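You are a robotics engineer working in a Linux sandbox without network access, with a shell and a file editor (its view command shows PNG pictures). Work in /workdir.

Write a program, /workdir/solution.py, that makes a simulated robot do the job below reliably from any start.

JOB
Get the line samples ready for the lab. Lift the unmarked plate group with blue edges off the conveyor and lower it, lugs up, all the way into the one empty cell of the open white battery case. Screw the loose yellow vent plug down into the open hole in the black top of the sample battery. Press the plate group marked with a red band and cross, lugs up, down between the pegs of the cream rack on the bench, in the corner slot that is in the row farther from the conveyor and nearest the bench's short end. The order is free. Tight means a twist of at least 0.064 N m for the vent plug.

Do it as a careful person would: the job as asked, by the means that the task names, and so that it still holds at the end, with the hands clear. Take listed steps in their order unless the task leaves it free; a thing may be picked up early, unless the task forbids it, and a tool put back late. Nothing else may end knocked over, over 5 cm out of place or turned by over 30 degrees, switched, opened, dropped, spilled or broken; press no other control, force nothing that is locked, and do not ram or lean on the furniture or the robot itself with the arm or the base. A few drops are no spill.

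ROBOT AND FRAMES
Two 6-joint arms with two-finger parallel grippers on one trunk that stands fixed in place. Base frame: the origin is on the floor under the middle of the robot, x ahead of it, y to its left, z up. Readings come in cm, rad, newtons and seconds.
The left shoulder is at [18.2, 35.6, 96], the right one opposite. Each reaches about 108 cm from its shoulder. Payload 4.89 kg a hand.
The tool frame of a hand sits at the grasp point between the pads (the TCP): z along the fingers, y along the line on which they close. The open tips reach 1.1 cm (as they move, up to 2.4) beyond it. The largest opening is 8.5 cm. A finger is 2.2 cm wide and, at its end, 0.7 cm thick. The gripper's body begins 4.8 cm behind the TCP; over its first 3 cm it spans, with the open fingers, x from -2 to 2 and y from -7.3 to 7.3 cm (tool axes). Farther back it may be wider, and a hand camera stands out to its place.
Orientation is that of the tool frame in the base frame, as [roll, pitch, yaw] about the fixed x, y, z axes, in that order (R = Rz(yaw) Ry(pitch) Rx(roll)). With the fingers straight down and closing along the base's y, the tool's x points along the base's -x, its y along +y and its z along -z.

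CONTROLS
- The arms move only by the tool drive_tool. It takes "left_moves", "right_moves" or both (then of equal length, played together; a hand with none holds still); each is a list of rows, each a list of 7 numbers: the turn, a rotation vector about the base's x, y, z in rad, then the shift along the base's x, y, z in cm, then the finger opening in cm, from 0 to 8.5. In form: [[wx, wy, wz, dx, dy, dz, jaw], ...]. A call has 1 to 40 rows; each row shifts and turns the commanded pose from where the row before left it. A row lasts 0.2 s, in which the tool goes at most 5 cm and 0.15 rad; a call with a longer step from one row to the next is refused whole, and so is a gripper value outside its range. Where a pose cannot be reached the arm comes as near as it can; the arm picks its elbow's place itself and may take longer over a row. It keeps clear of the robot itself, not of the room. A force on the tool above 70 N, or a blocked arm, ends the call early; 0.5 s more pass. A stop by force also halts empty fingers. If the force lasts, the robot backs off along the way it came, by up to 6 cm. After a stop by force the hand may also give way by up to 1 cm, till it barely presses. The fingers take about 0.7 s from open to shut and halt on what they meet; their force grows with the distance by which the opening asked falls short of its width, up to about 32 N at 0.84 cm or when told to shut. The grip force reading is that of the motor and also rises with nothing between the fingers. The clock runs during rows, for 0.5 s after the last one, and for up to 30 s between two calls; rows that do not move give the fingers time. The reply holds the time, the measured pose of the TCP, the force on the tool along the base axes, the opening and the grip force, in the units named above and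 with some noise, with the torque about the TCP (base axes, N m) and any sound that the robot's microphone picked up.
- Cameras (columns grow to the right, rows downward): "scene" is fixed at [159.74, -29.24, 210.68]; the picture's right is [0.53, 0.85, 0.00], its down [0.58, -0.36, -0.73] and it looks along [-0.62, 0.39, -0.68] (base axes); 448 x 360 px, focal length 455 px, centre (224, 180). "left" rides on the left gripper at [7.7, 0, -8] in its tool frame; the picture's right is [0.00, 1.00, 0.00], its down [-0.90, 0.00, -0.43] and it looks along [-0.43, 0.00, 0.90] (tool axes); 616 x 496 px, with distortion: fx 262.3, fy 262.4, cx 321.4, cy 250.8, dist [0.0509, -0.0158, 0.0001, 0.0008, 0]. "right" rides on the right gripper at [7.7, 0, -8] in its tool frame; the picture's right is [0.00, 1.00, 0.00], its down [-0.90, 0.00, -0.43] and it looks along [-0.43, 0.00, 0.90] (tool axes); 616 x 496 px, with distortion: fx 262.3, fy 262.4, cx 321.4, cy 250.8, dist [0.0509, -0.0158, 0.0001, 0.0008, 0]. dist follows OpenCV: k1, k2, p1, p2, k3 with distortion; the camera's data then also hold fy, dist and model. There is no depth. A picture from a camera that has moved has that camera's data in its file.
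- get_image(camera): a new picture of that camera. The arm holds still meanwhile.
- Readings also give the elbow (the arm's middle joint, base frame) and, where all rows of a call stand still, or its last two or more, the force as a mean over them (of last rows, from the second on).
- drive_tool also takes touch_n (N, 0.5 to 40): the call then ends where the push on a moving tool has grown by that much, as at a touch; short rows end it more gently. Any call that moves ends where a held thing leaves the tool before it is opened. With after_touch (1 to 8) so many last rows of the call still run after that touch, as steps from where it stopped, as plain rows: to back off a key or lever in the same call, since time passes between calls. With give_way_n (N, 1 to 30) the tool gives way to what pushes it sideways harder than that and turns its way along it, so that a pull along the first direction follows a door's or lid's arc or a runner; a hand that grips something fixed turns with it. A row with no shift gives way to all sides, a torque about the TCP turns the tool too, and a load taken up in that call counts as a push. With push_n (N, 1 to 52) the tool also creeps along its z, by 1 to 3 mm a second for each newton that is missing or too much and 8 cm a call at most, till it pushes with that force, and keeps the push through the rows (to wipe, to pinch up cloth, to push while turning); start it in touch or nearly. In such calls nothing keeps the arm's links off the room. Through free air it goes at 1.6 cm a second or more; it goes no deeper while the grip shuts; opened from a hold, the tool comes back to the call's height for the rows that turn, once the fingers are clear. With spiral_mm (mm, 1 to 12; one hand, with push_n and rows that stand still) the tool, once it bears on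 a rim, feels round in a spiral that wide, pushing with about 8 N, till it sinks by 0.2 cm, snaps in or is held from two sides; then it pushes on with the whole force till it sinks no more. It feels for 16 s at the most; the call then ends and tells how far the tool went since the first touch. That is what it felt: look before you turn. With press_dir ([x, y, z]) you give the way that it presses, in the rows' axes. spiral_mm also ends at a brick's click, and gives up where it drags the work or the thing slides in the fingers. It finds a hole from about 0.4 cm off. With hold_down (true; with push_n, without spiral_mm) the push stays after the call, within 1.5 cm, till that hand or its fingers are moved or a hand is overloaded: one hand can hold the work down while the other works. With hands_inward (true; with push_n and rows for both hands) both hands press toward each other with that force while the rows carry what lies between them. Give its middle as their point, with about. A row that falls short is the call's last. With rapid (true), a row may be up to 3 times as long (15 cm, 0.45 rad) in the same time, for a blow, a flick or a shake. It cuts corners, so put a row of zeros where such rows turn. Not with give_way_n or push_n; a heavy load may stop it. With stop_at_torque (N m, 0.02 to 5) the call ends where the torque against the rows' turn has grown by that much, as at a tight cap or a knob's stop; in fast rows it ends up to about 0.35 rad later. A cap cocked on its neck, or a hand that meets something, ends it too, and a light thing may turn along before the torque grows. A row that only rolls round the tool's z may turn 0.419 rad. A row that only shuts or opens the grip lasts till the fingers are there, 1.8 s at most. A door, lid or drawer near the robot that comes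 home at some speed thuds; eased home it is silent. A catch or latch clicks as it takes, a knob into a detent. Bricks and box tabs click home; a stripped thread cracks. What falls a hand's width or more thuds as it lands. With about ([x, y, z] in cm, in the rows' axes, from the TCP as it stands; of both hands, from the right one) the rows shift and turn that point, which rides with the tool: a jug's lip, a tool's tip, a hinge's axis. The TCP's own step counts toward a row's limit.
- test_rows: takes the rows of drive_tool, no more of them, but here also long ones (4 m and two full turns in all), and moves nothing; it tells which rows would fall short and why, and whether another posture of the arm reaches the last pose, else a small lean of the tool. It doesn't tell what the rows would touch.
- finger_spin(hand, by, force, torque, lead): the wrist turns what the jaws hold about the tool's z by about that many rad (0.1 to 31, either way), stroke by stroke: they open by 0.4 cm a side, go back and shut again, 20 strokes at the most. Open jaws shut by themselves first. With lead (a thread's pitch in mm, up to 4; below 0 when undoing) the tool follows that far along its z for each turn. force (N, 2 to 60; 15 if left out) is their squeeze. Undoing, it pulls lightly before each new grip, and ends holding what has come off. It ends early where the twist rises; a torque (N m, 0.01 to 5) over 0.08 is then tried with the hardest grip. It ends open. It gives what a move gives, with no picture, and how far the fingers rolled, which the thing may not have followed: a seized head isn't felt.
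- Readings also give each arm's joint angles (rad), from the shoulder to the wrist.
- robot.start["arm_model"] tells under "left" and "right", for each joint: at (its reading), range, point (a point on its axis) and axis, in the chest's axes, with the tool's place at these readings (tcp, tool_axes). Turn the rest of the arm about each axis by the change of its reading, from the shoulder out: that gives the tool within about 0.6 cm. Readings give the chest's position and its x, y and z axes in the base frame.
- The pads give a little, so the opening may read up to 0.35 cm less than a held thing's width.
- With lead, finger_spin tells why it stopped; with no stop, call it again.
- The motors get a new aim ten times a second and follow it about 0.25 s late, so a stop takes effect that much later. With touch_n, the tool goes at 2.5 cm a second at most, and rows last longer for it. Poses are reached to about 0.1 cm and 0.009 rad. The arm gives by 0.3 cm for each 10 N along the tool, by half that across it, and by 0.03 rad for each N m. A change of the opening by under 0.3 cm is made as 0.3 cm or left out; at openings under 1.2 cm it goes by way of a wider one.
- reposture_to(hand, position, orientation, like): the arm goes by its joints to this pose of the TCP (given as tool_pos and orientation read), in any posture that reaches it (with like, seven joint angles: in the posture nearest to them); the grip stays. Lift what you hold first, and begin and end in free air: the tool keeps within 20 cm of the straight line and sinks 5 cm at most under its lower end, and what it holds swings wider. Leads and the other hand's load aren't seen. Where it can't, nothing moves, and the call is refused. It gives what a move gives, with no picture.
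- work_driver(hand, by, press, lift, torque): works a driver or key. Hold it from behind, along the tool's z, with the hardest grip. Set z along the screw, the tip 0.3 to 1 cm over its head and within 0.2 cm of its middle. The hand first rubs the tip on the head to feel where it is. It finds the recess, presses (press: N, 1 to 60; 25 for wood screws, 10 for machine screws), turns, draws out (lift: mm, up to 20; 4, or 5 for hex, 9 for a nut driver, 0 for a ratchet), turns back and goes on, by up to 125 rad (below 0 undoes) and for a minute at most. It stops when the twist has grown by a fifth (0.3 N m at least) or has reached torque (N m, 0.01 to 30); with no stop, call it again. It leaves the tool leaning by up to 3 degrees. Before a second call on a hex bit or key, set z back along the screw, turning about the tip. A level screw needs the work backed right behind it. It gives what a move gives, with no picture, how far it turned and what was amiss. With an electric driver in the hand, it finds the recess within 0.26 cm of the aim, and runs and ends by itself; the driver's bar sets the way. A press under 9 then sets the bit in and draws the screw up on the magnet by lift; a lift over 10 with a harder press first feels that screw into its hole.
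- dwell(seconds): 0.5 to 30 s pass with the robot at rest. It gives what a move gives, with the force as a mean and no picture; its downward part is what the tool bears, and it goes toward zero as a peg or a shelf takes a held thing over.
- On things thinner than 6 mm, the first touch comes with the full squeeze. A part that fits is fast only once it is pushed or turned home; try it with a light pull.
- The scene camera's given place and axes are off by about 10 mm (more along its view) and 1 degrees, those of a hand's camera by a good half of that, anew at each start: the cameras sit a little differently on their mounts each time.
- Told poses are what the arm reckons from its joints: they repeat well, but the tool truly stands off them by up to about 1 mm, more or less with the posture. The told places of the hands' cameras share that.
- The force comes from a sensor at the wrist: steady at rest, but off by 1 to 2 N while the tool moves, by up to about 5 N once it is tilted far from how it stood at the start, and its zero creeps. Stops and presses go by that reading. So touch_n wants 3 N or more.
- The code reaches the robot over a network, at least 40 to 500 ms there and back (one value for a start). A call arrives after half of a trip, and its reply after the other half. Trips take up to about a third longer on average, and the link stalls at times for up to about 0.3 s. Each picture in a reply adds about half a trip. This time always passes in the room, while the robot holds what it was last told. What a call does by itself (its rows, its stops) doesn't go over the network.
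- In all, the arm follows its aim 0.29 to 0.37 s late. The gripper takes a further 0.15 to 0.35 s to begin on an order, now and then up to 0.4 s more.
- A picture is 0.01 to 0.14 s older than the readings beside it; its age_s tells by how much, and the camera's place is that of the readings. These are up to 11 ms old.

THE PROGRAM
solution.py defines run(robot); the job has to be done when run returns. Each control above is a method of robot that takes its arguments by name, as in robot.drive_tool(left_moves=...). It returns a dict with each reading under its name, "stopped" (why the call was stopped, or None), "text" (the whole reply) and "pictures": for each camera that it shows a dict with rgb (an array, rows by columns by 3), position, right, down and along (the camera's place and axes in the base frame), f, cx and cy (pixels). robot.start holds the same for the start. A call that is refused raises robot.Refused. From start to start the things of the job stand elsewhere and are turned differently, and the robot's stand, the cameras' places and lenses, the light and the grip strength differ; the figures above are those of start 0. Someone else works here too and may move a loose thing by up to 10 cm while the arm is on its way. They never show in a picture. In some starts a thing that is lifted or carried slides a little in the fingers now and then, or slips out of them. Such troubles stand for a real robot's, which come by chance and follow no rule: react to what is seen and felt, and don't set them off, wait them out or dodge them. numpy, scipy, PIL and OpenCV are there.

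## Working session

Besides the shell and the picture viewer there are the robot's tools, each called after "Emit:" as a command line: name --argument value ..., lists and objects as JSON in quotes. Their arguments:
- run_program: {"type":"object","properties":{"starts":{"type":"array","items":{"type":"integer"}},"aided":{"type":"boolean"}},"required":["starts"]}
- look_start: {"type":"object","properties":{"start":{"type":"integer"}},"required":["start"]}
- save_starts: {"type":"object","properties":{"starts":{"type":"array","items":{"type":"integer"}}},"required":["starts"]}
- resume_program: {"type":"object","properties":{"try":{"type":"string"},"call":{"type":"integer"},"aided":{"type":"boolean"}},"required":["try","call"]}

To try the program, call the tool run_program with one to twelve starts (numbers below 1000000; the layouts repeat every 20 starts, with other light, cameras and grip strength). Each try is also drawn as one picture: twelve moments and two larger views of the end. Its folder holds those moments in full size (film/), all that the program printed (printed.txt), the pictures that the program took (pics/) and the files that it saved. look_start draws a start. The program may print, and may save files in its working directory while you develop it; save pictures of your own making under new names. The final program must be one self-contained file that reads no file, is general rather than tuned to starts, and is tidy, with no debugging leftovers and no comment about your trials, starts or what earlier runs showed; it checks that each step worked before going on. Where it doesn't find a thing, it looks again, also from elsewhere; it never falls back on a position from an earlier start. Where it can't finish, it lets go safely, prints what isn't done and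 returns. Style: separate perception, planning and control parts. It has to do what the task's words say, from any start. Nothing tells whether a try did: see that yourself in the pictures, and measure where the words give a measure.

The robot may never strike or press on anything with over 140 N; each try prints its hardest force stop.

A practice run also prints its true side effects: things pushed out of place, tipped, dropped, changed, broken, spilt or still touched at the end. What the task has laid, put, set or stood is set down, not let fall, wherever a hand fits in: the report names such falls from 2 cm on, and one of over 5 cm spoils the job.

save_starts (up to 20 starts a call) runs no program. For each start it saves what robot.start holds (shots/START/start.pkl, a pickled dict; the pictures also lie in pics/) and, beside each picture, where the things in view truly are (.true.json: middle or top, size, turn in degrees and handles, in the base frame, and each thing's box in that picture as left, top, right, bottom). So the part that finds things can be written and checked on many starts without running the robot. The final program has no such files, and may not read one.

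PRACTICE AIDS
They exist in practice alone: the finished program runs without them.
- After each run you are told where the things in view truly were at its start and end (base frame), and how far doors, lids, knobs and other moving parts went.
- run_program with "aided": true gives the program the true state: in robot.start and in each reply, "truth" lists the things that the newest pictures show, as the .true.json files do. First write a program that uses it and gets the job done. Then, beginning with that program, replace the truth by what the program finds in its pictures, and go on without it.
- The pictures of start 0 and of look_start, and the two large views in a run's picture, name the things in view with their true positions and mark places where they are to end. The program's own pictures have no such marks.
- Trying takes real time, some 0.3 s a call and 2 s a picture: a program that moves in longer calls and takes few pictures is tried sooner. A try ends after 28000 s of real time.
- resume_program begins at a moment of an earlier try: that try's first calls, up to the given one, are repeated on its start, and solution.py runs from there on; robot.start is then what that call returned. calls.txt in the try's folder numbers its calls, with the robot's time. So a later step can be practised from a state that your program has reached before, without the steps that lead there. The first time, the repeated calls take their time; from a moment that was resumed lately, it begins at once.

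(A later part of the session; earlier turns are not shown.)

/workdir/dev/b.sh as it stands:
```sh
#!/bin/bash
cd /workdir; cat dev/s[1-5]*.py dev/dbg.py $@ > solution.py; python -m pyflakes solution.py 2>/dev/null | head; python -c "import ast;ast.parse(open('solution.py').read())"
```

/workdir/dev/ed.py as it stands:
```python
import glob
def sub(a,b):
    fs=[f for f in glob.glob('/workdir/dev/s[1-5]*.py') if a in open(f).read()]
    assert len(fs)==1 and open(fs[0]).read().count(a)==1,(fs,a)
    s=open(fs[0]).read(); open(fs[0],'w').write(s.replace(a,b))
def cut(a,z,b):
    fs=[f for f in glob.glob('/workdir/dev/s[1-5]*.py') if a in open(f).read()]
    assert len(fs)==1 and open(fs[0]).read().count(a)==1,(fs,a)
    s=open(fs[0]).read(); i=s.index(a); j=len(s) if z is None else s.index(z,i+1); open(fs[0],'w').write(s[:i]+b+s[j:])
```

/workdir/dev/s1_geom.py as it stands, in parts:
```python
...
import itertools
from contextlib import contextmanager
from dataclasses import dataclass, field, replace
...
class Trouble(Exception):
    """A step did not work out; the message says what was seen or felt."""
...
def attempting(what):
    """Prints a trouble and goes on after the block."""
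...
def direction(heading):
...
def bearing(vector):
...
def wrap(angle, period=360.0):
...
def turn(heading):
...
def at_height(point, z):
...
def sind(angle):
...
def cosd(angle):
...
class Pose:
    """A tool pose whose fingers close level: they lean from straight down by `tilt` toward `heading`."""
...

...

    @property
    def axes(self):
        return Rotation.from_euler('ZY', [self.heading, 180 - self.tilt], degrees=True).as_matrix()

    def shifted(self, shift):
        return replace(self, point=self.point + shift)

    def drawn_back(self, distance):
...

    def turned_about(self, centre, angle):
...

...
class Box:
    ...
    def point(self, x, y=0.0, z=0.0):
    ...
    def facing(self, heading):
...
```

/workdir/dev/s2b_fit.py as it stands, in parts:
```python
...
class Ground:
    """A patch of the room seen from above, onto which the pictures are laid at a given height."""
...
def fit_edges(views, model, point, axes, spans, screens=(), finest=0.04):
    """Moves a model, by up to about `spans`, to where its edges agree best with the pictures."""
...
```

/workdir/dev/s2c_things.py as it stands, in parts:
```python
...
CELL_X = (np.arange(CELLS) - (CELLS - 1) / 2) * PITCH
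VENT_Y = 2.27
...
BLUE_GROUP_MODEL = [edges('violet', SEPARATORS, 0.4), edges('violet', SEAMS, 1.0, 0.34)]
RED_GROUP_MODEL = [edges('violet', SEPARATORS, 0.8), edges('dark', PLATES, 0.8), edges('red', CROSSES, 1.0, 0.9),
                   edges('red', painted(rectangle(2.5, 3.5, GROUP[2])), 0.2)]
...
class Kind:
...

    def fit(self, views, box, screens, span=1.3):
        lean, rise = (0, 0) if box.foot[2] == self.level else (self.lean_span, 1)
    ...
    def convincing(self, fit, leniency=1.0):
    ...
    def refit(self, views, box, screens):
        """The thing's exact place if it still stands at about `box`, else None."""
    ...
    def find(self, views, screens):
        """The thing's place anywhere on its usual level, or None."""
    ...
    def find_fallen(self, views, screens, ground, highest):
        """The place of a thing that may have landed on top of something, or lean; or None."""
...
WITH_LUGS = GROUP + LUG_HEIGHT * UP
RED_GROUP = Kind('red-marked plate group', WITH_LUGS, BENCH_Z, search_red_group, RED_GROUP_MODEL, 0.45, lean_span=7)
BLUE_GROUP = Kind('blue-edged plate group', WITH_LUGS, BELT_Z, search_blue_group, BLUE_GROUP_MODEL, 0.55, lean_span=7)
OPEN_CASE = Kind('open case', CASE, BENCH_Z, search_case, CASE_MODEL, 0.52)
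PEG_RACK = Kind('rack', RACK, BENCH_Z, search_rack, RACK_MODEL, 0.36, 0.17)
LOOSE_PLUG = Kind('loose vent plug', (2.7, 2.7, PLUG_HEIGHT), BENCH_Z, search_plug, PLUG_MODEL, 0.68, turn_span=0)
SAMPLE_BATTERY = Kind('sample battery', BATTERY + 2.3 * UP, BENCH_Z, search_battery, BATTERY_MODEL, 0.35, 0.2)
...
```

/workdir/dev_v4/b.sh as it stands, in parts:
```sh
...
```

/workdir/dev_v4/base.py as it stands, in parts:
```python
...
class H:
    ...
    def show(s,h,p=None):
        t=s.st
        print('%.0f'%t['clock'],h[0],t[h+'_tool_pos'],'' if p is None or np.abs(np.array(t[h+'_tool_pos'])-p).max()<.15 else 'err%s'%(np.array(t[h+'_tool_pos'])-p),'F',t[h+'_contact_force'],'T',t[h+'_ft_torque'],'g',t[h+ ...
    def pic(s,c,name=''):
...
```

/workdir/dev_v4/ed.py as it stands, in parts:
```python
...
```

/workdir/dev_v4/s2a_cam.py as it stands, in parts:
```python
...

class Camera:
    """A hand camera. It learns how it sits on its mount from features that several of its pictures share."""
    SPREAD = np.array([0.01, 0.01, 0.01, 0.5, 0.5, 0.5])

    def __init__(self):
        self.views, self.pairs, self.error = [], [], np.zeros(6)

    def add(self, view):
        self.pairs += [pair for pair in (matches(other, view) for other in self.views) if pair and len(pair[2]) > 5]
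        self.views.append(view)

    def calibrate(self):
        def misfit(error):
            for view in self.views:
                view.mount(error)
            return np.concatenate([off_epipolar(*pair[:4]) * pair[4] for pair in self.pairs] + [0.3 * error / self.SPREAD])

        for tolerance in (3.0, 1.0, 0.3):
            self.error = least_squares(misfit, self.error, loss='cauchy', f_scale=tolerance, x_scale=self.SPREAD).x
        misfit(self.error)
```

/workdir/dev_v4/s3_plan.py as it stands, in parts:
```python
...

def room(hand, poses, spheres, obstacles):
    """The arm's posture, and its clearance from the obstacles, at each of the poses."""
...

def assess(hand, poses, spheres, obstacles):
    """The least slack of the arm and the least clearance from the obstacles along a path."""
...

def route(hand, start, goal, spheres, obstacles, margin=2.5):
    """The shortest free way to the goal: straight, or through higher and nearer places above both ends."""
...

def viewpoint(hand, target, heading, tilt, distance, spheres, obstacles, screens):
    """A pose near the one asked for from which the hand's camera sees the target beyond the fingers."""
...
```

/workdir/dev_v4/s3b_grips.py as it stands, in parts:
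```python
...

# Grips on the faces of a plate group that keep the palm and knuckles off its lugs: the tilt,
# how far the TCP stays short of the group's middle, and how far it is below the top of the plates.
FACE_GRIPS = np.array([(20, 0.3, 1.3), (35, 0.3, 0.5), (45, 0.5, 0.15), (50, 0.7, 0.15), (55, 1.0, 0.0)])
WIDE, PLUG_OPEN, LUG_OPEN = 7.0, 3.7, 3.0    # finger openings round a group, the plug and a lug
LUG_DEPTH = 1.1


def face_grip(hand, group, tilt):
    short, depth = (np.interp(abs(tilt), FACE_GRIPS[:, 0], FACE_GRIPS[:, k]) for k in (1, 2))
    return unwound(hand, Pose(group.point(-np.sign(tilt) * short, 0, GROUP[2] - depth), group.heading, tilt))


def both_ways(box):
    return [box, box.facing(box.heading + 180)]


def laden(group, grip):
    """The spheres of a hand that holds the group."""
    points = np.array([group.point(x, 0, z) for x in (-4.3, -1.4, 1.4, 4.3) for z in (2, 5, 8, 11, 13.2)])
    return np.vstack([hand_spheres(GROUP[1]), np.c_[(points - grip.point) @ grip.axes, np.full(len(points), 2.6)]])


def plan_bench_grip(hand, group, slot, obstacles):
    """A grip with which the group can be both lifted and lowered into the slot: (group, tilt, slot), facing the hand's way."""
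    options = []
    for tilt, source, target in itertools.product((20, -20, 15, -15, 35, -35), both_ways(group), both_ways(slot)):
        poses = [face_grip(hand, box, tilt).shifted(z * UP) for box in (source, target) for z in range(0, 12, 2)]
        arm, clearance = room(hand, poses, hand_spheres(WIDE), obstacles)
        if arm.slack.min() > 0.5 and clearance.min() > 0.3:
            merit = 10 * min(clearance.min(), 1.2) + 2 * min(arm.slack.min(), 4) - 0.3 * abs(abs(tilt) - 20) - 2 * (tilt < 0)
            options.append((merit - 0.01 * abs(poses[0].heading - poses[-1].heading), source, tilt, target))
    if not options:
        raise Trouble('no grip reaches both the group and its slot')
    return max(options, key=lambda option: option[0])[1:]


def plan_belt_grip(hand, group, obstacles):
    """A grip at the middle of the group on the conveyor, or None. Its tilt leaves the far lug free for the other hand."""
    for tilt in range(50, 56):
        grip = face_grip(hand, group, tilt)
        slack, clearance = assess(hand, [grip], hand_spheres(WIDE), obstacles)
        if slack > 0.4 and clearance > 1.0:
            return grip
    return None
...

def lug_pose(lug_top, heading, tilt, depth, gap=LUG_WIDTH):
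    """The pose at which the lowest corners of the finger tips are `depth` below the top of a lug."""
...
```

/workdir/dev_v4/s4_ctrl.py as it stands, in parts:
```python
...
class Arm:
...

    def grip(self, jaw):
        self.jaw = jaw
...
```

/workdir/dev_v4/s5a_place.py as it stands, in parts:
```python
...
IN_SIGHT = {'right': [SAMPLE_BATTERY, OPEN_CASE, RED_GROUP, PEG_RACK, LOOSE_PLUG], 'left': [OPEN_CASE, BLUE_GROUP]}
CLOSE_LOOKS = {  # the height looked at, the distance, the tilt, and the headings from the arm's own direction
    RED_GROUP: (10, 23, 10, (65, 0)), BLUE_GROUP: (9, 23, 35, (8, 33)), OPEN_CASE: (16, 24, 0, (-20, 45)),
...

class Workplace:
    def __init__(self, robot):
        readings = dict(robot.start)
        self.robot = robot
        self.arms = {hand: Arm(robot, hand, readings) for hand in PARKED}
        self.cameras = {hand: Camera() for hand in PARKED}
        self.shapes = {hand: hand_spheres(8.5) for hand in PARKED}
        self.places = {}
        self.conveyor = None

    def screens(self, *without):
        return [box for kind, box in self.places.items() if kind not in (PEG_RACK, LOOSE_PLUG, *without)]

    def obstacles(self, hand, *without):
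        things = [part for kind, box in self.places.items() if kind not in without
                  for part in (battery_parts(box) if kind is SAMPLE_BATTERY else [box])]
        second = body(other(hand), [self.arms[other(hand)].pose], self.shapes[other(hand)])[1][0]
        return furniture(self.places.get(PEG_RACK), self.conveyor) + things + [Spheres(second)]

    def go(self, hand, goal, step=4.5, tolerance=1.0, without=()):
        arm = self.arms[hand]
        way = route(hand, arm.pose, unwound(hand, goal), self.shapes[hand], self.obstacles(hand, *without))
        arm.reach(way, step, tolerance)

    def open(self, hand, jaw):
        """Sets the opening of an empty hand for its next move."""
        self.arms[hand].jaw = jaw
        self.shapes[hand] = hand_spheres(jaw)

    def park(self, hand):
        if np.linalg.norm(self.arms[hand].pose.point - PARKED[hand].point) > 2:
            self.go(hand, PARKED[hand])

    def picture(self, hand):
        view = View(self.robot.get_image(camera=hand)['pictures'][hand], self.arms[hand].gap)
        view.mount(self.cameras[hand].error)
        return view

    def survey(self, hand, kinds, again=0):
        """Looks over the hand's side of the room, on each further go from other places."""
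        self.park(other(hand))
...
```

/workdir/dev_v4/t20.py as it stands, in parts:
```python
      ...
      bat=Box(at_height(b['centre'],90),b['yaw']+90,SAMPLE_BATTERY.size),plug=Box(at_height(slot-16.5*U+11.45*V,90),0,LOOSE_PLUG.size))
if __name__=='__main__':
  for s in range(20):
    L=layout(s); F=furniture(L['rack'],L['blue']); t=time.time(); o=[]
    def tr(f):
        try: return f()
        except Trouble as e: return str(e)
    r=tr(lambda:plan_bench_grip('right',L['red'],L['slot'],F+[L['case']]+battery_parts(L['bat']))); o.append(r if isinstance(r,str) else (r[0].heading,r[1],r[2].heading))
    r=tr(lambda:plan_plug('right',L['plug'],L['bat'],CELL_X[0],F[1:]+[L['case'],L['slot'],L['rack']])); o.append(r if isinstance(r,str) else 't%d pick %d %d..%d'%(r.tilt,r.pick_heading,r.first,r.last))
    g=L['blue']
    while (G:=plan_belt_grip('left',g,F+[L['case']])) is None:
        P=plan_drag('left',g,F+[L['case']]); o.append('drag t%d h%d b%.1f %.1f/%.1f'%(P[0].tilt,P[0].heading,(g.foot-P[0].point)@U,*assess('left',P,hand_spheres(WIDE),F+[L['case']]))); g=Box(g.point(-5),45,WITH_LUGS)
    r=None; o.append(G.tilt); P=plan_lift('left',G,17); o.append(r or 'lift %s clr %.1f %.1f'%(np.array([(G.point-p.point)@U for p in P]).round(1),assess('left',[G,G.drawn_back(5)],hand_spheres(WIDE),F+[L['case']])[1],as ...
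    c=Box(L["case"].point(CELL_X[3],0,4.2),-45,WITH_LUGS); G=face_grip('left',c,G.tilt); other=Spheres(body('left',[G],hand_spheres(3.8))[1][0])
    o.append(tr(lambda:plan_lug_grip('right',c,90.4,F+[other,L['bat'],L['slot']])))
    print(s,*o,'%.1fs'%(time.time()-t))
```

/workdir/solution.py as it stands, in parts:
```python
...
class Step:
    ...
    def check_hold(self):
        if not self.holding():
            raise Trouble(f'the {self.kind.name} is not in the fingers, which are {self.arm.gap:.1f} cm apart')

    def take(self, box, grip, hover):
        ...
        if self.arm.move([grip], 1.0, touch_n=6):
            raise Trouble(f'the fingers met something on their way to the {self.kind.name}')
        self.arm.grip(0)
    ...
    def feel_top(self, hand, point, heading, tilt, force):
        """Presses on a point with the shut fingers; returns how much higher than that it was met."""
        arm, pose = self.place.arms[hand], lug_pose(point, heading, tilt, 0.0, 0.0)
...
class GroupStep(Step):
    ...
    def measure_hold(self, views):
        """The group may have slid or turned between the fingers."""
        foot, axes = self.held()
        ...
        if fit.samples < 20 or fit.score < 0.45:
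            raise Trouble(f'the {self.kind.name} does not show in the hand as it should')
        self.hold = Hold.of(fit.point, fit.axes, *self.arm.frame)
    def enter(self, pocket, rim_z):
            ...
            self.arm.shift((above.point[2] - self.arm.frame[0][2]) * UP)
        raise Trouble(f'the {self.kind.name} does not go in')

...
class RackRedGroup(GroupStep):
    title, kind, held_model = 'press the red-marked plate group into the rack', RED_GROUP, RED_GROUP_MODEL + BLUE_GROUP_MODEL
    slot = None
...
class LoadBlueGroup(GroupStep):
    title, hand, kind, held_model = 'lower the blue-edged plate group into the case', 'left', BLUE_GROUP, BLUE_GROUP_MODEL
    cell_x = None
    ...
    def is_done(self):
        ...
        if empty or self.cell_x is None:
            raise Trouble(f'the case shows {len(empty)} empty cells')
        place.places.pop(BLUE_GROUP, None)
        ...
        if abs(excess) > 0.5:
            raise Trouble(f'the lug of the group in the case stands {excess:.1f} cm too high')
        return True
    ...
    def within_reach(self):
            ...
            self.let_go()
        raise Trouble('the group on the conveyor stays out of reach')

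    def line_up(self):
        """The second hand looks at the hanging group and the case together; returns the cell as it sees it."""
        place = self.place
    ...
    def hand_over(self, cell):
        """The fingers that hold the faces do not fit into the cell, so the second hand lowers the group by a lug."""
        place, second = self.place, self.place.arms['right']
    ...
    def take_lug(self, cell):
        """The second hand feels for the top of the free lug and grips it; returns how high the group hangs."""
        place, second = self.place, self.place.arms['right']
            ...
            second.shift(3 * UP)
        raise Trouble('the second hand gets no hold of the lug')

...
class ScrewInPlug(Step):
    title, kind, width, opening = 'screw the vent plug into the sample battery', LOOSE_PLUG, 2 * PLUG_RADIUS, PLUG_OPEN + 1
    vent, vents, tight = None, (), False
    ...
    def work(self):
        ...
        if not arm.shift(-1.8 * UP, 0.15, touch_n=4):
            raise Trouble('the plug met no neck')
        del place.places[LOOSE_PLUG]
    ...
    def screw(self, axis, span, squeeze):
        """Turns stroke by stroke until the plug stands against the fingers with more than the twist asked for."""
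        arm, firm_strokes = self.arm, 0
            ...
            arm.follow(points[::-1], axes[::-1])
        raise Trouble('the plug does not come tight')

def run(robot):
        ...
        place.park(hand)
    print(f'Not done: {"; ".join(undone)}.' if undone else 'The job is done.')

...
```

```bash
cd /workdir; cat > /tmp/e2.py <<'E'
exec(open('/workdir/dev/ed.py').read())
cut('def room(hand, poses','def assess(','''def gaps(hand, poses, spheres, obstacles):
    """The arm's posture at each of the poses, and its clearance there from each of the obstacles."""
    arm, parts = body(hand, poses, spheres)
    rows = parts.reshape(-1, 4)
    each = [(obstacle.distance(rows[:, :3]) - rows[:, 3]).reshape(len(poses), -1).min(1) for obstacle in obstacles]
    return arm, np.array(each + [np.full(len(poses), 99.0)])


def room(hand, poses, spheres, obstacles):
    arm, each = gaps(hand, poses, spheres, obstacles)
    return arm, each.min(0)


''')
cut('def route(hand','def viewpoint(','''def route(hand, start, goal, spheres, obstacles, keep_low=False, margin=2.5):
    """The shortest free way to the goal, through higher and nearer places. Kept low, it goes round things if it can."""
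    ends = stacked([start, goal])[0]
    at_ends = gaps(hand, [start, goal], spheres, obstacles)[1] - 0.2

    def free(poses):
        arm, each = gaps(hand, poses, spheres, obstacles)
        needed = (at_ends[:, None] + 0.2 * (cdist(stacked(poses)[0], ends) - 10).clip(0)).min(2).clip(None, margin)
        return (arm.slack > 0.1) & (each >= needed).all(0), arm.roll

    @cache
    def passable(a, b):
        good, roll = free(between(nodes[a], nodes[b]))
        return good.all() and np.all(np.abs(np.diff(roll)) < 2.0)

    points = [at_height(end - inward * direction(bearing(end - arm_base(hand))), max(height, end[2]))
              for end, height, inward in itertools.product(ends, VIA_HEIGHTS, VIA_DISTANCES)]
    if keep_low:
        points += [at_height(end + away * direction(heading), ends[:, 2].max())
                   for end, away, heading in itertools.product(ends, (9, 18), range(0, 360, 45))]
    vias = [replace(way, point=point) for point in points for way in (start, goal)]
    nodes = [start, goal, *itertools.compress(vias, free(vias)[0])]
    states = [[*node.point * [1, 1, 3 if keep_low else 1], 0.1 * node.heading, 0.1 * node.tilt] for node in nodes]
    costs = cdist(states, states) + 3.0
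    while True:
        before, path = dijkstra(costs, indices=0, return_predecessors=True)[1], [1]
        while path[0] > 0:
            path.insert(0, before[path[0]])
        if path[0] < 0:
            raise Trouble(f'no free way for the {hand} hand')
        blocked = next((leg for leg in zip(path, path[1:]) if not passable(*leg)), None)
        if blocked is None:
            return [nodes[k] for k in path[1:]]
        costs[blocked] = np.inf


''')
cut('# Grips on the faces of a plate group','def lug_pose(','''WIDE, PLUG_OPEN, LUG_OPEN = 7.0, 3.7, 3.0    # finger openings round a group, the plug and a lug
LUG_DEPTH = 1.1
DRAG_WAY = 5.5                               # so far a group can be drawn toward the edge of the belt and still stand


@dataclass
class FaceGrip:
    """A grip on the faces of a plate group. The TCP is `ahead` of its middle and `depth` below the top of its plates."""
    tilt: float
    ahead: float
    depth: float

    def pose(self, hand, group):
        up = group.axes[:, 2]
        pitch = np.degrees(np.arctan2(up @ direction(group.heading), up[2]))
        return unwound(hand, Pose(group.point(self.ahead, 0, GROUP[2] - self.depth), group.heading, self.tilt - pitch))

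    @property
    def hold(self):
        return Hold.of(np.zeros(3), np.eye(3), np.array([self.ahead, 0, GROUP[2] - self.depth]), Pose(UP, 0, self.tilt).axes)

    @property
    def spheres(self):
        """The hand and the group in it, which may slide down a little."""
        points = np.array([(x, 0, z) for x in (-4.3, -1.4, 1.4, 4.3) for z in (0.5, 3, 5.5, 8, 11, 13.2)])
        return np.vstack([hand_spheres(GROUP[1]), np.c_[self.hold.point + points @ self.hold.axes.T, np.full(len(points), 2.6)]])


# These grips keep the palm and the knuckles off the lugs. Those for the belt leave the far lug free for the other hand.
BENCH_GRIPS = [FaceGrip(side * tilt, side * ahead, depth) for side in (1, -1) for tilt, ahead, depth in (
    (20, 0.3, 2.3), (15, 0.0, 2.3), (8, 0.0, 2.3), (20, -0.3, 1.3), (15, -0.2, 1.3), (35, -0.3, 0.5))]
BELT_GRIPS = [FaceGrip(50 + k, -1.1 - 0.05 * k, 0.6 - 0.03 * k) for k in range(6)]


def both_ways(box):
    return [box, box.facing(box.heading + 180)]


def plan_bench_grip(hand, group, slot, obstacles):
    """A grip with which the group can be both lifted and lowered into the slot: (group, grip, slot), facing the hand's way."""
    options = []
    for grip, source, target in itertools.product(BENCH_GRIPS, both_ways(group), both_ways(slot)):
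        poses = [grip.pose(hand, box).shifted(z * UP) for box, top in ((source, 8), (target, 10)) for z in range(0, top + 1, 2)]
        arm, clearance = room(hand, poses, hand_spheres(WIDE), obstacles)
        if arm.slack.min() > 0.5 and clearance.min() > 0.3:
            merit = 10 * min(clearance.min(), 1.2) + 2 * min(arm.slack.min(), 3) + 2 * grip.depth - 2 * (grip.tilt < 0)
            options.append((merit - 0.02 * abs(poses[0].heading - poses[-1].heading), source, grip, target))
    if not options:
        raise Trouble('no grip reaches both the group and its slot')
    return max(options, key=lambda option: option[0])[1:]


def plan_belt_grip(hand, group, conveyor, obstacles):
    """A grip for the group as (group, grip), or None. The closing fingers may turn it back in line with the prongs."""
    skew = np.clip(wrap(conveyor.heading - group.heading, 180), -10, 10)
    for way, share, grip in itertools.product(both_ways(group), (0, 0.5, 1), BELT_GRIPS):
        source = way.facing(way.heading + share * skew)
        slack, clearance = assess(hand, [grip.pose(hand, source)], hand_spheres(WIDE), obstacles)
        if slack > 0.4 and clearance > 0.8:
            return source, grip
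    return None


def plan_drag(hand, group, conveyor, obstacles):
    """For a group beyond reach: the poses of a grip at its near end that draw it nearer along the prongs."""
    outward = direction(conveyor.heading)
    way, options = DRAG_WAY + (group.foot - conveyor.foot) @ outward, []
    for tilt, short, skew in itertools.product(range(40, 59, 2), (5.5, 5.9, 6.3), (0, -4, 4)):
        grip = unwound(hand, Pose(group.point(-short, 0, GROUP[2] - 0.9), conveyor.heading + skew, tilt))
        path = [Pose(grip.point + 0.8 * UP * (0 < d < way) - d * outward, grip.heading, tilt - 2 * d) for d in np.linspace(0, way, 9)]
        slack, clearance = assess(hand, path, hand_spheres(WIDE), obstacles)
        options.append((min(slack, 0.6) + min(slack, clearance - 0.5, 0.6) - 0.3 * short - 0.04 * abs(skew), slack, clearance, path))
    _, slack, clearance, path = max(options, key=lambda option: option[0])
    if way < 1 or slack < 0 or clearance < 0.3:
        raise Trouble('no grip reaches the group')
    return path


def plan_lift(hand, grip, height):
    """The steepest way up; an arm at full stretch has to come nearer as it rises."""
    path, way = [], 0.0
    for rise in np.linspace(0, height, int(height / 2) + 2)[1:]:
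        poses = [grip.shifted(rise * UP - (way + more) * direction(grip.heading)) for more in np.arange(0, 12, 0.25)]
        steps = np.argmax(room(hand, poses, hand_spheres(WIDE), [])[0].slack > min(0.2 + 0.1 * rise, 1.0))
        path.append(poses[steps])
        way += 0.25 * steps
    return path


''')
sub('''    def grip(self, jaw):''','''    def meets(self, vector, force, step=0.3):
        """Feels its way along the vector; returns whether something stops it, twice at the same place."""
        end, line, left = self.frame[0] + vector, vector / np.linalg.norm(vector), np.inf
        while self.shift(vector, step, touch_n=force):
            before, left = left, (end - self.frame[0]) @ line
            if before - left < 0.15 or left < 0.05:
                return True
            vector = left * line
        return False

    def grip(self, jaw):''')
cut('class Workplace:',None,'''class Workplace:
    def __init__(self, robot):
        readings = dict(robot.start)
        self.robot = robot
        self.arms = {hand: Arm(robot, hand, readings) for hand in PARKED}
        self.cameras = {hand: Camera() for hand in PARKED}
        self.shapes = {hand: hand_spheres(8.5) for hand in PARKED}
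        self.surveys = {hand: 0 for hand in PARKED}
        self.places = {}
        self.conveyor = None

    def screens(self, *without):
        return [box for kind, box in self.places.items() if kind not in (PEG_RACK, LOOSE_PLUG, *without)]

    def obstacles(self, hand, *without):
        things = [part for kind, box in self.places.items() if kind not in without
                  for part in (battery_parts(box) if kind is SAMPLE_BATTERY else [box])]
        second = body(other(hand), [self.arms[other(hand)].pose], self.shapes[other(hand)])[1][0]
        return furniture(self.places.get(PEG_RACK), self.conveyor) + things + [Spheres(second)]

    def go(self, hand, goal, step=4.5, tolerance=1.0, load=None):
        arm = self.arms[hand]
        way = route(hand, arm.pose, unwound(hand, goal), self.shapes[hand], self.obstacles(hand, load), load is not None)
        for via in way[:-1]:
            arm.reach([via], step, 1.5)
        arm.reach(way[-1:], step, tolerance)

    def open(self, hand, jaw):
        """Sets the opening of an empty hand for its next move."""
        self.arms[hand].jaw = jaw
        self.shapes[hand] = hand_spheres(jaw)

    def park(self, hand):
        if np.linalg.norm(self.arms[hand].pose.point - PARKED[hand].point) > 2:
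            self.go(hand, PARKED[hand])

    def picture(self, hand):
        view = View(self.robot.get_image(camera=hand)['pictures'][hand], self.arms[hand].gap)
        view.mount(self.cameras[hand].error)
        return view

    def survey(self, hand, kinds):
        """Looks over the hand's side of the room, each time from other places; returns the pictures."""
        self.park(other(hand))
        self.open(hand, 8.5)
        again, views = self.surveys[hand], []
        self.surveys[hand] += 1
        for *point, heading, tilt in SURVEY[hand]:
            shift = min(again, 1) * (2 * UP + 5 * direction(180 + 35 * (again % 5 - 2)))
            with suppress(Trouble):
                self.go(hand, Pose(np.array(point) + shift, heading + 5 * ((again + 2) % 5 - 2), tilt))
                views.append(self.picture(hand))
        if not again:
            self.cameras[hand].calibrate(views)
        for kind in kinds:
            self.note(kind, kind.find(views, self.screens(kind)))
        return views

    def note(self, kind, box):
        """Keeps the place of a thing; without a place, forgets it."""
        if box is None:
            self.places.pop(kind, None)
            return
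        if kind is not SAMPLE_BATTERY:
            box = min(both_ways(box), key=lambda way: abs(wrap(way.heading - bearing(box.foot))))
        self.places[kind] = box
        if kind is BLUE_GROUP and self.conveyor is None:
            self.conveyor = box

    def look(self, hand, target, distance, tilt, headings, screens):
        views = []
        for heading in headings:
            self.go(hand, viewpoint(hand, target, bearing(target - arm_base(hand)) + heading, tilt, distance,
                                    self.shapes[hand], self.obstacles(hand), screens))
            views.append(self.picture(hand))
        return views

    def locate(self, hand, kind, spot=lambda box: box.foot):
        """The exact place of a thing and close pictures of it. What has gone from its place is searched for anew."""
        height, distance, tilt, headings = CLOSE_LOOKS[kind]
        self.park(other(hand))
        for attempt in range(4):
            screens = self.screens(kind)
            if kind not in self.places:
                views = self.survey(hand, [kind])
                if kind not in self.places and kind in CARRIED:
                    self.note(kind, kind.find_fallen(views, screens, Ground(views), BENCH_Z + BATTERY[2]))
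            if box := self.places.get(kind):
                views = self.look(hand, at_height(spot(box), box.foot[2] + height), distance, tilt,
                                  np.add(headings, 6 * attempt * (-1) ** attempt), screens)
                box = kind.refit(views, box, screens)
                self.note(kind, box or kind.find(views, screens))
                if box:
                    return self.places[kind], views
        raise Trouble(f'the {kind.name} was not found')

    def trace(self, hand, kind, foot):
        """Looks for a thing that has fallen from `foot`. Until it is found, the hands keep out of where it may be."""
        self.park(other(hand))
        self.places[kind] = Box(at_height(foot, BENCH_Z), 0, (32, 32, foot[2] + kind.size[2] - BENCH_Z), 16)
        screens, views = self.screens(kind), []
        for heading in (0, 50, -50, 100, -100):
            with suppress(Trouble):
                views += self.look(hand, at_height(foot, (foot[2] + BENCH_Z + kind.size[2]) / 2), 27, 5, [heading], [])
        self.note(kind, kind.find_fallen(views, screens, Ground(views, foot[:2] - 26, foot[:2] + 26), foot[2]))

    def confirm(self, kind, views, screens=()):
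        """Makes sure by a last look, as far as it shows, that a thing still stands where it was found."""
        box = self.places[kind]
        fit = kind.fit(views, box, [*self.screens(kind), *screens], 0.7)
        if fit.samples < kind.least_samples:
            return box
        if fit.score < 0.8 * kind.least_score or np.linalg.norm(fit.point - box.foot) > 0.8:
            raise Trouble(f'the {kind.name} does not show where it stood')
        return fit.box(kind.size)


''')
sub("from contextlib import contextmanager","from contextlib import contextmanager, suppress")
sub("CLOSE_LOOKS = {","CARRIED = (RED_GROUP, BLUE_GROUP, LOOSE_PLUG)\nCLOSE_LOOKS = {")
sub('''    def fit(self, views, box, screens, span=1.3):''','''    @property
    def least_samples(self):
        """With fewer visible edge points than this, a picture says nothing about the thing."""
        return 6 * max(self.size) ** 0.7

    def fit(self, views, box, screens, span=1.3):''')
cut('class Camera:',None,'''class Camera:
    """A hand camera. It learns how it sits on its mount from features that several of its pictures share."""
    SPREAD = np.array([0.01, 0.01, 0.01, 0.5, 0.5, 0.5])

    def __init__(self):
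        self.error = np.zeros(6)

    def calibrate(self, views):
        pairs = [pair for pair in itertools.starmap(matches, itertools.combinations(views, 2)) if pair and len(pair[2]) > 5]

        def misfit(error):
            for view in views:
                view.mount(error)
            return np.concatenate([off_epipolar(*pair[:4]) * pair[4] for pair in pairs] + [0.3 * error / self.SPREAD])

        for tolerance in (3.0, 1.0, 0.3):
            self.error = least_squares(misfit, self.error, loss='cauchy', f_scale=tolerance, x_scale=self.SPREAD).x
        misfit(self.error)


''')
E
python /tmp/e2.py
cat > dev/s5b_job.py <<'E'
# ======================================================================================================
# The job
# ======================================================================================================

TRIES = 4
TIGHT = 0.064               # N m
FEELS = sorted(itertools.product((0, 0.3, -0.3, 0.6, -0.6), (0, 0.3, -0.3)), key=np.linalg.norm)[:11]


class Step:
    """One of the three parts of the job: work on it, make sure that it is done, and try again if it is not."""
    title, hand, kind, width, opening = '', 'right', None, GROUP[1], WIDE

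    def __init__(self, place):
        self.place, self.arm = place, place.arms[self.hand]
        self.hold = None            # how the thing sits in the hand
        self.way_up = []            # the poses by which it was lifted
        self.way_back = None        # a free pose that the hand can go straight back to from a tight place

    def complete(self):
        for _ in range(TRIES):
            with attempting(self.title):
                self.work()
                self.check()
                return True
            self.recover()
        return False

    def recover(self):
        """Gets the hand clear. What it still holds is set down, what it has lost is looked for."""
        with attempting(f'put the {self.kind.name} back'):
            if self.laden():
                self.back_off()
                self.put_back()
        with attempting('get the hand clear'):
            if self.laden():
                self.arm.meets(-30 * UP, 8, 0.5)
            foot = self.held()[0] if self.hold else None
            self.let_go()
            if foot is not None:
                self.arm.move(plan_lift(self.hand, self.arm.pose, 7), 2.0)
                self.place.trace(self.hand, self.kind, foot)

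    def held(self):
        """The held thing's foot and axes."""
        return self.hold.seen_from(*self.arm.frame)

    def laden(self):
        return self.hold is not None and self.arm.gap > 0.5

    def check_hold(self):
        if not self.arm.holds(self.width):
            raise Trouble(f'the {self.kind.name} is not in the fingers, which are {self.arm.gap:.1f} cm apart')

    def take(self, grip, hold, height):
        """Closes the hand on the thing, after a last look at it from `height` above."""
        hover = plan_lift(self.hand, grip, height)[-1]
        self.place.open(self.hand, self.opening)
        self.place.go(self.hand, hover, tolerance=0.2)
        self.place.confirm(self.kind, [self.place.picture(self.hand)])
        self.way_back = hover
        if self.arm.meets(grip.point - self.arm.pose.point, 6, 1.0):
            raise Trouble(f'the fingers met something on their way to the {self.kind.name}')
        self.arm.grip(0)
        self.hold, self.way_up = hold, [grip]

    def lift(self, foot_z, shape):
        """Lifts the thing until its foot is at `foot_z`."""
        path = plan_lift(self.hand, self.way_up[0], max(3.0, foot_z - self.held()[0][2]))
        self.place.shapes[self.hand] = shape
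        self.way_up, self.way_back = self.way_up + path, None
        self.arm.move(path, 1.0)
        self.check_hold()

    def carry(self, goal):
        self.place.go(self.hand, goal, 2.5, 0.25, self.kind)
        self.check_hold()

    def put_back(self):
        self.carry(self.way_up[-1])
        self.way_back = self.way_up[-1]
        if not self.arm.move(self.way_up[::-1], 0.5, touch_n=10):
            self.arm.meets(-0.5 * UP, 6)
        self.let_go()

    def let_go(self, opening=None):
        self.place.open(self.hand, opening or self.opening)
        self.arm.grip(self.arm.jaw)
        self.hold = None
        self.back_off()

    def back_off(self):
        goal, self.way_back = self.way_back, None
        if goal:
            self.arm.move([goal], 1.2)

    def feel_top(self, hand, point, heading, tilt, force, above=2.5):
        """Presses on a point with the shut fingers; returns how much higher than that it was met."""
        arm, pose = self.place.arms[hand], lug_pose(point, heading, tilt, 0.0, 0.0)
        self.place.open(hand, 0.0)
        self.place.go(hand, pose.shifted(above * UP), tolerance=0.15)
        arm.meets(-(above + 1.8) * UP, force, 0.2)
        excess = arm.pose.point[2] - pose.point[2]
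        arm.shift(2.5 * UP)
        return excess


class GroupStep(Step):
    held_model = None

    def held_box(self):
        return Box.of(*self.held(), WITH_LUGS)

    def over(self, pocket, z):
        return self.hold.pose_for(self.hand, replace(pocket, foot=at_height(pocket.foot, z)))

    def measure_hold(self, views):
        """The group may have slid or turned between the fingers."""
        foot, axes = self.held()
        fit = max((fit_edges(views, self.held_model, foot - slide * UP, axes, [1.2, 0.2, 0.8, 0, 7, 0]) for slide in range(4)),
                  key=lambda fit: fit.score)
        if fit.samples < 20 or fit.score < 0.45:
            raise Trouble(f'the {self.kind.name} does not show in the hand as it should')
        self.hold = Hold.of(fit.point, fit.axes, *self.arm.frame)

    def enter(self, pocket, rim_z):
        """Feels the foot of the held group in past the rim of a pocket, a little aside if it bears on the rim."""
        self.way_back = self.over(pocket, rim_z + 3)
        self.arm.reach([self.way_back], 1.0)
        for x, y in FEELS:
            aim = self.over(replace(pocket, foot=pocket.point(x, y)), rim_z - 2)
            self.arm.reach([replace(aim, point=at_height(aim.point, self.arm.pose.point[2]))], 1.0)
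            if not self.arm.meets((aim.point[2] - self.arm.pose.point[2]) * UP, 3.5):
                return
            self.arm.shift(UP)
            self.check_hold()
        raise Trouble(f'the {self.kind.name} does not go in')


class RackRedGroup(GroupStep):
    title, kind, held_model = 'press the red-marked plate group into the rack', RED_GROUP, RED_GROUP_MODEL + BLUE_GROUP_MODEL
    pressed = False

    def find_slot(self):
        place = self.place
        if place.conveyor is None:
            place.locate('left', BLUE_GROUP)
        rack, views = place.locate('right', PEG_RACK, lambda box: rack_slot(box, place.conveyor).foot)
        return rack_slot(rack, place.conveyor), views

    def work(self):
        if self.pressed:
            return
        place, rim_z = self.place, BENCH_Z + RACK[2]
        slot, _ = self.find_slot()
        group, _ = place.locate('right', RED_GROUP)
        group, grip, slot = plan_bench_grip('right', group, slot, place.obstacles('right', RED_GROUP))
        self.take(grip.pose('right', group), grip.hold, 8)
        self.lift(rim_z + 4, grip.spheres)
        self.carry(self.over(slot, rim_z + 4))
        view = place.picture('right')
        self.measure_hold([view])
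        self.enter(slot, rim_z)
        self.arm.shift((slot.foot[2] - self.held()[0][2] - 1.5) * UP, 0.5, touch_n=20)
        place.note(RED_GROUP, slot)
        self.way_back = self.arm.pose.shifted(8 * UP)
        self.let_go(6.0)
        self.pressed = True

    def check(self):
        slot, views = self.find_slot()
        fit = fit_edges(views, RED_GROUP_MODEL, slot.foot, slot.axes, [0.8, 0.8, 1.5, 0, 0, 0])
        self.pressed = RED_GROUP.convincing(fit) and np.linalg.norm(fit.point - slot.foot) < 0.6
        if not self.pressed:
            self.place.trace('right', RED_GROUP, slot.point(0, 0, RACK[2]))
            raise Trouble('the group does not show at the bottom of its slot')


class LoadBlueGroup(GroupStep):
    title, hand, kind, held_model = 'lower the blue-edged plate group into the case', 'left', BLUE_GROUP, BLUE_GROUP_MODEL
    cell_x = None

    def cell(self, case):
        foot = case.point(self.cell_x, 0, CASE_FLOOR)
        return min(both_ways(Box(foot, case.heading + 90, WITH_LUGS)),
                   key=lambda way: abs(wrap(way.heading - bearing(foot - arm_base('left')))))

    def cell_is_empty(self):
        case, views = self.place.locate('left', OPEN_CASE)
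        empty = empty_cells(views, case)
        if len(empty) > 1 or not empty and self.cell_x is None:
            raise Trouble(f'the case shows {len(empty)} empty cells')
        if empty:
            self.cell_x = empty[0]
        return bool(empty)

    def work(self):
        place, rim_z = self.place, BENCH_Z + CASE[2]
        seen_outside = self.cell_x is not None and BLUE_GROUP in place.places
        if not seen_outside and not self.cell_is_empty():
            return
        group, grip = self.within_reach()
        self.take(grip.pose('left', group), grip.hold, 5)
        self.lift(rim_z + 4, grip.spheres)
        self.carry(self.over(self.cell(place.places[OPEN_CASE]), rim_z + 4))
        cell = self.line_up()
        self.enter(cell, rim_z)
        pose = self.arm.pose
        lowest = pose.point[2] - tip_reach(GROUP[1]) * cosd(pose.tilt) - 1.1 * sind(pose.tilt)
        if self.arm.meets((rim_z + 0.6 - lowest) * UP, 10, 0.5):
            raise Trouble('the group sticks in the cell')
        self.hand_over(cell)

    def check(self):
        """The cell has to show plates, and the lug has to be felt as low as it is with the group on the floor."""
        place = self.place
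        if self.cell_is_empty():
            raise Trouble('the cell is still empty')
        place.park('left')
        cell = self.cell(place.places[OPEN_CASE])
        heading, tilt = plan_lug_grip('right', cell, cell.foot[2], place.obstacles('right', OPEN_CASE))
        excess = self.feel_top('right', cell.point(LUG_X, 0, WITH_LUGS[2]), heading, tilt, 10, 5)
        if abs(excess) > 0.5:
            raise Trouble(f'the lug of the group in the case stands {excess:.1f} cm too high')

    def within_reach(self):
        """The group and a grip for it. If it stands too far off on the conveyor, it is first drawn nearer."""
        place = self.place
        for _ in range(3):
            group, _ = place.locate('left', BLUE_GROUP)
            obstacles = place.obstacles('left', BLUE_GROUP)
            if plan := plan_belt_grip('left', group, place.conveyor, obstacles):
                return plan
            path = plan_drag('left', group, place.conveyor, obstacles)
            self.take(path[0], Hold.of(group.foot, group.axes, path[0].point, path[0].axes), 4)
            self.hold, self.way_back = None, None
            self.arm.move(path[1:], 0.7, touch_n=30)
            place.note(BLUE_GROUP, replace(group, foot=group.foot + at_height(self.arm.pose.point - path[0].point, 0)))
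            self.way_back = self.arm.pose.shifted(4 * UP - 3 * direction(group.heading))
            self.let_go()
        raise Trouble('the group on the conveyor stays out of reach')

    def line_up(self):
        """The second hand looks at the hanging group and the case together; returns the cell as it sees it."""
        place = self.place
        place.open('right', 8.5)
        views = place.look('right', at_height(self.held()[0], BENCH_Z + CASE[2] + 4), 26, 25, (-10, 25), [])
        self.check_hold()
        self.measure_hold(views + [place.picture('left')])
        return self.cell(place.confirm(OPEN_CASE, views, [self.held_box()]))

    def hand_over(self, cell):
        """The fingers that hold the faces do not fit into the cell, so the second hand lowers the group by a lug."""
        second = self.place.arms['right']
        height = self.take_lug(cell)
        self.way_back = self.arm.pose.drawn_back(8)
        self.place.note(BLUE_GROUP, None)
        self.let_go(5.5)
        second.shift(-0.25 * direction(cell.heading) - 1.0 * UP, 0.4)
        second.shift((0.3 - height) * UP, 0.4, touch_n=14)
        self.free_second_hand()

    def take_lug(self, cell):
        """The second hand feels for the top of the free lug and grips it; returns how high the group hangs."""
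        place, second = self.place, self.place.arms['right']
        place.shapes['left'] = hand_spheres(GROUP[1])
        group = replace(cell, foot=at_height(cell.foot, self.held()[0][2]))
        heading, tilt = plan_lug_grip('right', group, cell.foot[2], place.obstacles('right', OPEN_CASE, BLUE_GROUP))
        lug = group.point(LUG_X, 0, WITH_LUGS[2])
        for _ in range(3):
            lug = lug + self.feel_top('right', lug, heading, tilt, 3) * UP
            self.check_hold()
            grip = lug_pose(lug, heading, tilt, LUG_DEPTH)
            place.open('right', LUG_OPEN)
            second.reach([grip.shifted(2 * UP)], 1.0)
            if not second.meets(grip.point - second.pose.point, 5, 0.4):
                second.grip(0)
                if second.holds(LUG_WIDTH):
                    return lug[2] - WITH_LUGS[2] - cell.foot[2]
            self.free_second_hand()
        raise Trouble('the second hand gets no hold of the lug')

    def free_second_hand(self):
        second = self.place.arms['right']
        if second.pose.point[2] < BENCH_Z + CASE[2] + 8:
            self.place.open('right', LUG_WIDTH + 0.5)
            second.grip(second.jaw)
            second.shift(4 * UP)

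    def recover(self):
        with attempting('get the second hand clear'):
            self.free_second_hand()
            self.place.park('right')
        super().recover()


class ScrewInPlug(Step):
    title, kind, width, opening = 'screw the vent plug into the sample battery', LOOSE_PLUG, 2 * PLUG_RADIUS, PLUG_OPEN + 1
    vent, plan, tight = None, None, False

    def hole_is_open(self):
        battery, views = self.place.locate('right', SAMPLE_BATTERY)
        vents = open_vents(views, battery)
        if len(vents) > 1 or not vents and self.plan is None:
            raise Trouble(f'the battery shows {len(vents)} open holes')
        if vents:
            self.vent, self.tight = vents[0], False
        return bool(vents)

    def hole(self):
        return self.place.places[SAMPLE_BATTERY].point(self.vent, VENT_Y, BATTERY[2])

    def work(self):
        if self.hole_is_open():
            self.bring()
        elif not self.tight:
            self.return_to_plug()
        if not self.tight:
            self.screw()

    def check(self):
        if self.hole_is_open():
            raise Trouble('the hole is still open')

    def bring(self):
        """Picks the plug up and sets it on the neck of its hole."""
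        place, arm = self.place, self.arm
        plug, _ = place.locate('right', LOOSE_PLUG)
        self.plan = plan = plan_plug('right', plug, place.places[SAMPLE_BATTERY], self.vent,
                                     place.obstacles('right', LOOSE_PLUG, SAMPLE_BATTERY))
        grip = unwound('right', plug_pose(plug.foot, plan.pick_heading, plan.tilt))
        self.take(grip, Hold.of(plug.foot, turn(grip.heading), grip.point, grip.axes), 6)
        self.check_hold()
        self.lift(self.hole()[2] + 3.5, hand_spheres(self.width))
        seated = self.hold.pose_for('right', Box(self.hole(), plan.first, plug.size))
        self.carry(seated.shifted(3.5 * UP))
        place.confirm(SAMPLE_BATTERY, [place.picture('right')])
        self.way_back = seated.shifted(4 * UP)
        arm.reach([seated.shifted(1.8 * UP)], 1.0, 0.08)
        if not arm.meets(-2.1 * UP, 4, 0.15):
            raise Trouble('the plug met no neck')
        self.hold = None
        place.note(LOOSE_PLUG, None)

    def return_to_plug(self):
        """Brings the open fingers round the plug that already sits on its neck."""
        grip = plug_pose(self.hole() + 0.4 * UP, self.plan.first, self.plan.tilt)
        self.place.note(LOOSE_PLUG, None)
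        self.place.open('right', PLUG_OPEN)
        self.place.go('right', grip.shifted(3 * UP), tolerance=0.1)
        self.way_back = self.arm.pose
        if self.arm.meets(-3 * UP, 5):
            raise Trouble('the fingers met something on their way round the plug')
        self.arm.grip(0)

    def screw(self):
        """Turns stroke by stroke until the plug stands against the fingers with more than the twist asked for."""
        arm, axis, span, firm_strokes = self.arm, self.hole(), self.plan.first - self.plan.last, 0
        squeeze = self.width - 0.2 - 0.84 * min(1.0, 24 / float(arm.reading('gripper_force')))
        shares = np.linspace(0, 1, int(span / 4) + 2)
        points, axes = stacked([arm.pose.turned_about(axis, -span * share) for share in shares])
        for stroke in range(int(900 / span)):
            arm.grip(squeeze)
            self.check_hold()
            sink = THREAD_LEAD * span / 360 if arm.pose.point[2] > plug_pose(axis, 0, self.plan.tilt).point[2] + 0.12 else 0
            arm.follow(points - np.outer(sink * shares, UP), axes)
            loaded, lever = arm.feel(), arm.frame[0] - axis
            arm.grip(PLUG_OPEN)
            force, torque = loaded - arm.feel()
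            twist = torque[2] + np.cross(lever, force)[2] / 100
            firm_strokes = firm_strokes + 1 if twist > 1.4 * TIGHT else 0
            if firm_strokes == 2:
                self.tight, self.way_back = True, arm.pose.shifted(4 * UP)
                self.let_go(PLUG_OPEN)
                return
            arm.follow(points[::-1], axes[::-1])
        raise Trouble('the plug does not come tight')

    def let_go(self, opening=None):
        super().let_go(opening or PLUG_OPEN)


def run(robot):
    place = Workplace(robot)
    for hand in ('right', 'left'):
        with attempting('look over the room'):
            place.survey(hand, IN_SIGHT[hand])
    undone = [step(place) for step in (ScrewInPlug, RackRedGroup, LoadBlueGroup)]
    for _ in range(2):
        undone = [step for step in undone if not step.complete()]
    for hand in PARKED:
        with attempting(f'draw the {hand} hand back'):
            place.park(hand)
    print(f'Not done: {"; ".join(step.title for step in undone)}.' if undone else 'The job is done.')
E
cat >> dev/t20.py <<'E'
E
python - <<'E'
s=open('/workdir/dev/t20.py').read()
s=s[:s.index("if __name__")]+'''if __name__=='__main__':
  for s in range(20):
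    L=layout(s); F=furniture(L['rack'],L['blue']); t=time.time(); o=[]
    def tr(f):
        try: return f()
        except Trouble as e: return str(e)
    obs=F+[L['case'],L['rack']]+battery_parts(L['bat'])
    r=tr(lambda:plan_bench_grip('right',L['red'],L['slot'],obs))
    if isinstance(r,str): o.append(r)
    else:
        g,G,sl=r; a=G.pose('right',g).shifted(9.6*UP); b=G.pose('right',sl).shifted(8.8*UP)
        w=tr(lambda:route('right',a,b,G.spheres,obs,True))
        o+=[(g.heading,G.tilt,G.depth,sl.heading),w if isinstance(w,str) else [(*p.point.round().astype(int).tolist(),int(p.heading)) for p in w[:-1]]]
    r=tr(lambda:plan_plug('right',L['plug'],L['bat'],CELL_X[0],F[1:]+[L['case'],L['red'],L['rack']])); o.append(r if isinstance(r,str) else 't%d pick %d %d..%d'%(r.tilt,r.pick_heading,r.first,r.last))
    g=L['blue']
    while (G:=plan_belt_grip('left',g,L['blue'],F+[L['case']])) is None:
        P=plan_drag('left',g,L['blue'],F+[L['case']]); o.append('drag t%d'%(P[0].tilt)); g=Box(g.point(-5.2),45,WITH_LUGS)
    g,G=G; P0=G.pose('left',g); P=plan_lift('left',P0,18); o.append('t%d lift %s'%(G.tilt,np.array([(P0.point-p.point)@U for p in P[::3]]).round(1)))
    c=Box(L["case"].point(CELL_X[3],0,4.2),-45,WITH_LUGS)
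    w=tr(lambda:route('left',P[-1],G.pose('left',c).shifted(15.8*UP),G.spheres,obs,True)); o.append(w if isinstance(w,str) else len(w))
    other=Spheres(body('left',[G.pose('left',c)],hand_spheres(3.8))[1][0])
    o.append(tr(lambda:'%d %d'%plan_lug_grip('right',c,90.4,F+[other,L['bat'],L['slot']])))
    print(s,*o,'%.1fs'%(time.time()-t))
'''
open('/workdir/dev/t20.py','w').write(s)
E
dev/b.sh; python dev/t20.py
```

```text
0 (45, 20, 2.3, 45) [(55, -8, 111, 44), (74, 6, 111, 44)] t15 pick 77 42..-27 t52 lift [0.3 3.  5.5 8.8] 3 44 25 2.0s
1 (45, 20, 2.3, 45) [(44, -1, 119, 44), (72, -7, 123, 44)] t0 pick 123 47..-22 t50 lift [ 0.5  3.5  6.5 10.3] 3 45 20 8.3s
2 (45, 20, 2.3, 45) [(58, -14, 115, 44)] t5 pick 53 42..-27 t50 lift [ 0.5  3.5  6.5 10.3] 2 45 25 2.1s
3 (45, 20, 2.3, 45) [(49, -7, 111, 45), (67, 6, 111, 45)] t0 pick 121 62..-7 t50 lift [0. 0. 0. 0.] 3 45 20 1.6s
4 (45, -15, 2.3, 225) [(55, -8, 111, -135), (76, 5, 111, -135)] t5 pick 73 39..-30 t50 lift [ 0.5  3.5  6.5 10.3] 3 44 25 2.6s
5 (45, 20, 2.3, 45) [(49, -5, 111, 44)] t35 pick 23 18..-31 t50 lift [ 0.5  3.5  6.5 10.3] 3 44 30 2.4s
6 (45, 20, 2.3, 45) [(53, -11, 111, 44), (70, 2, 111, 44)] t5 pick 127 58..-11 t50 lift [0.  0.  1.5 4.7] 3 45 15 1.4s
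7 (45, 20, 2.3, 45) [(61, -16, 115, 45)] t0 pick 99 39..-30 drag t56 t51 lift [ 0.5  3.7  7.  11. ] 2 45 25 2.4s
8 (45, 20, 2.3, 45) [(48, -9, 111, 45), (67, 6, 111, 45)] t20 pick 111 60..-9 t50 lift [0. 0. 0. 0.] 3 45 15 1.9s
9 (45, 20, 2.3, 45) [(47, -5, 115, 45), (76, -10, 127, 45)] t20 pick 9 40..-29 drag t56 t51 lift [ 0.5  3.7  7.  11. ] 2 45 20 6.5s
10 (45, 20, 2.3, 45) [(44, -6, 111, 44)] t0 pick 123 56..-13 t50 lift [ 0.5  3.5  6.5 10.3] 3 45 25 2.7s
11 (45, 20, 2.3, 45) [(57, -14, 111, 44), (74, -1, 111, 44)] t0 pick 123 48..-21 t50 lift [ 0.5  3.5  6.5 10.3] 3 45 20 1.9s
12 (45, 20, 2.3, 45) [(59, -19, 111, 45), (77, -5, 111, 45)] t15 pick 79 29..-40 drag t56 t51 lift [ 0.5  3.7  7.  11. ] 3 45 20 1.9s
13 (45, 20, 2.3, 45) [(53, -11, 111, 44), (70, 2, 111, 44)] t0 pick 27 36..-33 t50 lift [0.  0.  1.5 4.7] 3 44 20 1.5s
14 (45, 20, 2.3, 45) [(57, -14, 111, 44), (74, -1, 111, 44)] t0 pick 123 49..-20 t50 lift [ 0.5  3.5  6.5 10.3] 3 45 20 1.7s
15 (225, -20, 2.3, 225) [(42, -3, 123, -135), (79, -3, 123, -135)] t20 pick 63 55..-14 t50 lift [ 0.5  3.5  6.5 10.3] 3 45 15 4.5s
16 (45, 20, 2.3, 45) [(49, -6, 111, 44)] t15 pick 43 31..-38 t50 lift [ 0.5  3.5  6.5 10.3] 3 44 30 2.3s
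17 (45, 20, 2.3, 45) [(42, -1, 119, 44), (76, 0, 123, 44)] t0 pick 47 63..-6 t50 lift [0.  0.  1.5 4.7] 3 45 25 7.2s
18 (45, 20, 2.3, 45) [(52, -9, 111, 45)] t0 pick 89 45..-24 drag t50 t51 lift [ 0.5  3.7  7.  11. ] 3 45 30 2.4s
19 (45, 20, 2.3, 45) [(40, -2, 111, 44)] t10 pick 57 35..-34 t50 lift [0.  0.  1.5 4.7] 3 45 25 1.5s
```

```bash
cd /workdir; python - <<'E'
exec(open('/workdir/dev/ed.py').read())
sub("for z in (0.5, 3, 5.5, 8, 11, 13.2)","for z in (1.2, 3.5, 6, 8.5, 11, 13.2)")
E
cat > dev/x3.py <<'E'

# injected drops (practice only)
_rng=np.random.default_rng(); _armed={}; _done=set(); DROP=('red','blu','loo')
_carry=Step.carry
def carry(self,goal):
    k=self.kind.name[:3]
    if k in DROP and k not in _done:
        _done.add(k); a=self.arm; p=self.place
        way=route(self.hand,a.pose,unwound(self.hand,goal),p.shapes[self.hand],p.obstacles(self.hand,self.kind),True)
        P=along([a.pose]+way,2.5,6); n=max(2,int(len(P)*(_rng.uniform(.55,1) if k=='blu' else _rng.uniform(.1,1))))
        pts,ax=stacked([a.pose]+P[:n]); turns=Rotation.from_matrix(ax[1:]@ax[:-1].transpose(0,2,1)).as_rotvec()
        rows=np.c_[turns,np.diff(pts,axis=0),np.zeros(n)]; rows[-2:,6]=6.0
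        for f in range(0,n,40): a.call('drive_tool',**{self.hand+'_moves':rows[f:f+40].tolist()})
        a.jaw=6.0; a.shift(0.01*UP); a.grip(0)
        print('DROP',k,n,len(P),self.held()[0].round(1)); raise Trouble('dropped')
    _carry(self,goal)
Step.carry=carry
_tr=Workplace.trace
def trace(self,hand,kind,foot):
    _tr(self,hand,kind,foot); b=self.places.get(kind)
    nm={'red':'red-crossed plate group','blu':'plate group','loo':'vent plug'}[kind.name[:3]]
    T=[(t['centre'],t['yaw'],t['tilt']) for t in _st['truth'] if t['name']==nm and not(nm=='vent plug' and abs(t['centre'][2]-108.2)<.15 and 0)]
    print('TRACE',None if b is None else (b.point(0,0,kind.size[2]/2).round(1),round(b.heading),round(np.degrees(np.arccos(b.axes[2,2])))),'true',sorted(T,key=lambda t:abs(t[0][2]-108.2))[-1:])
Workplace.trace=trace
E
dev/b.sh dev/x3.py
```

```text
(no output)
```

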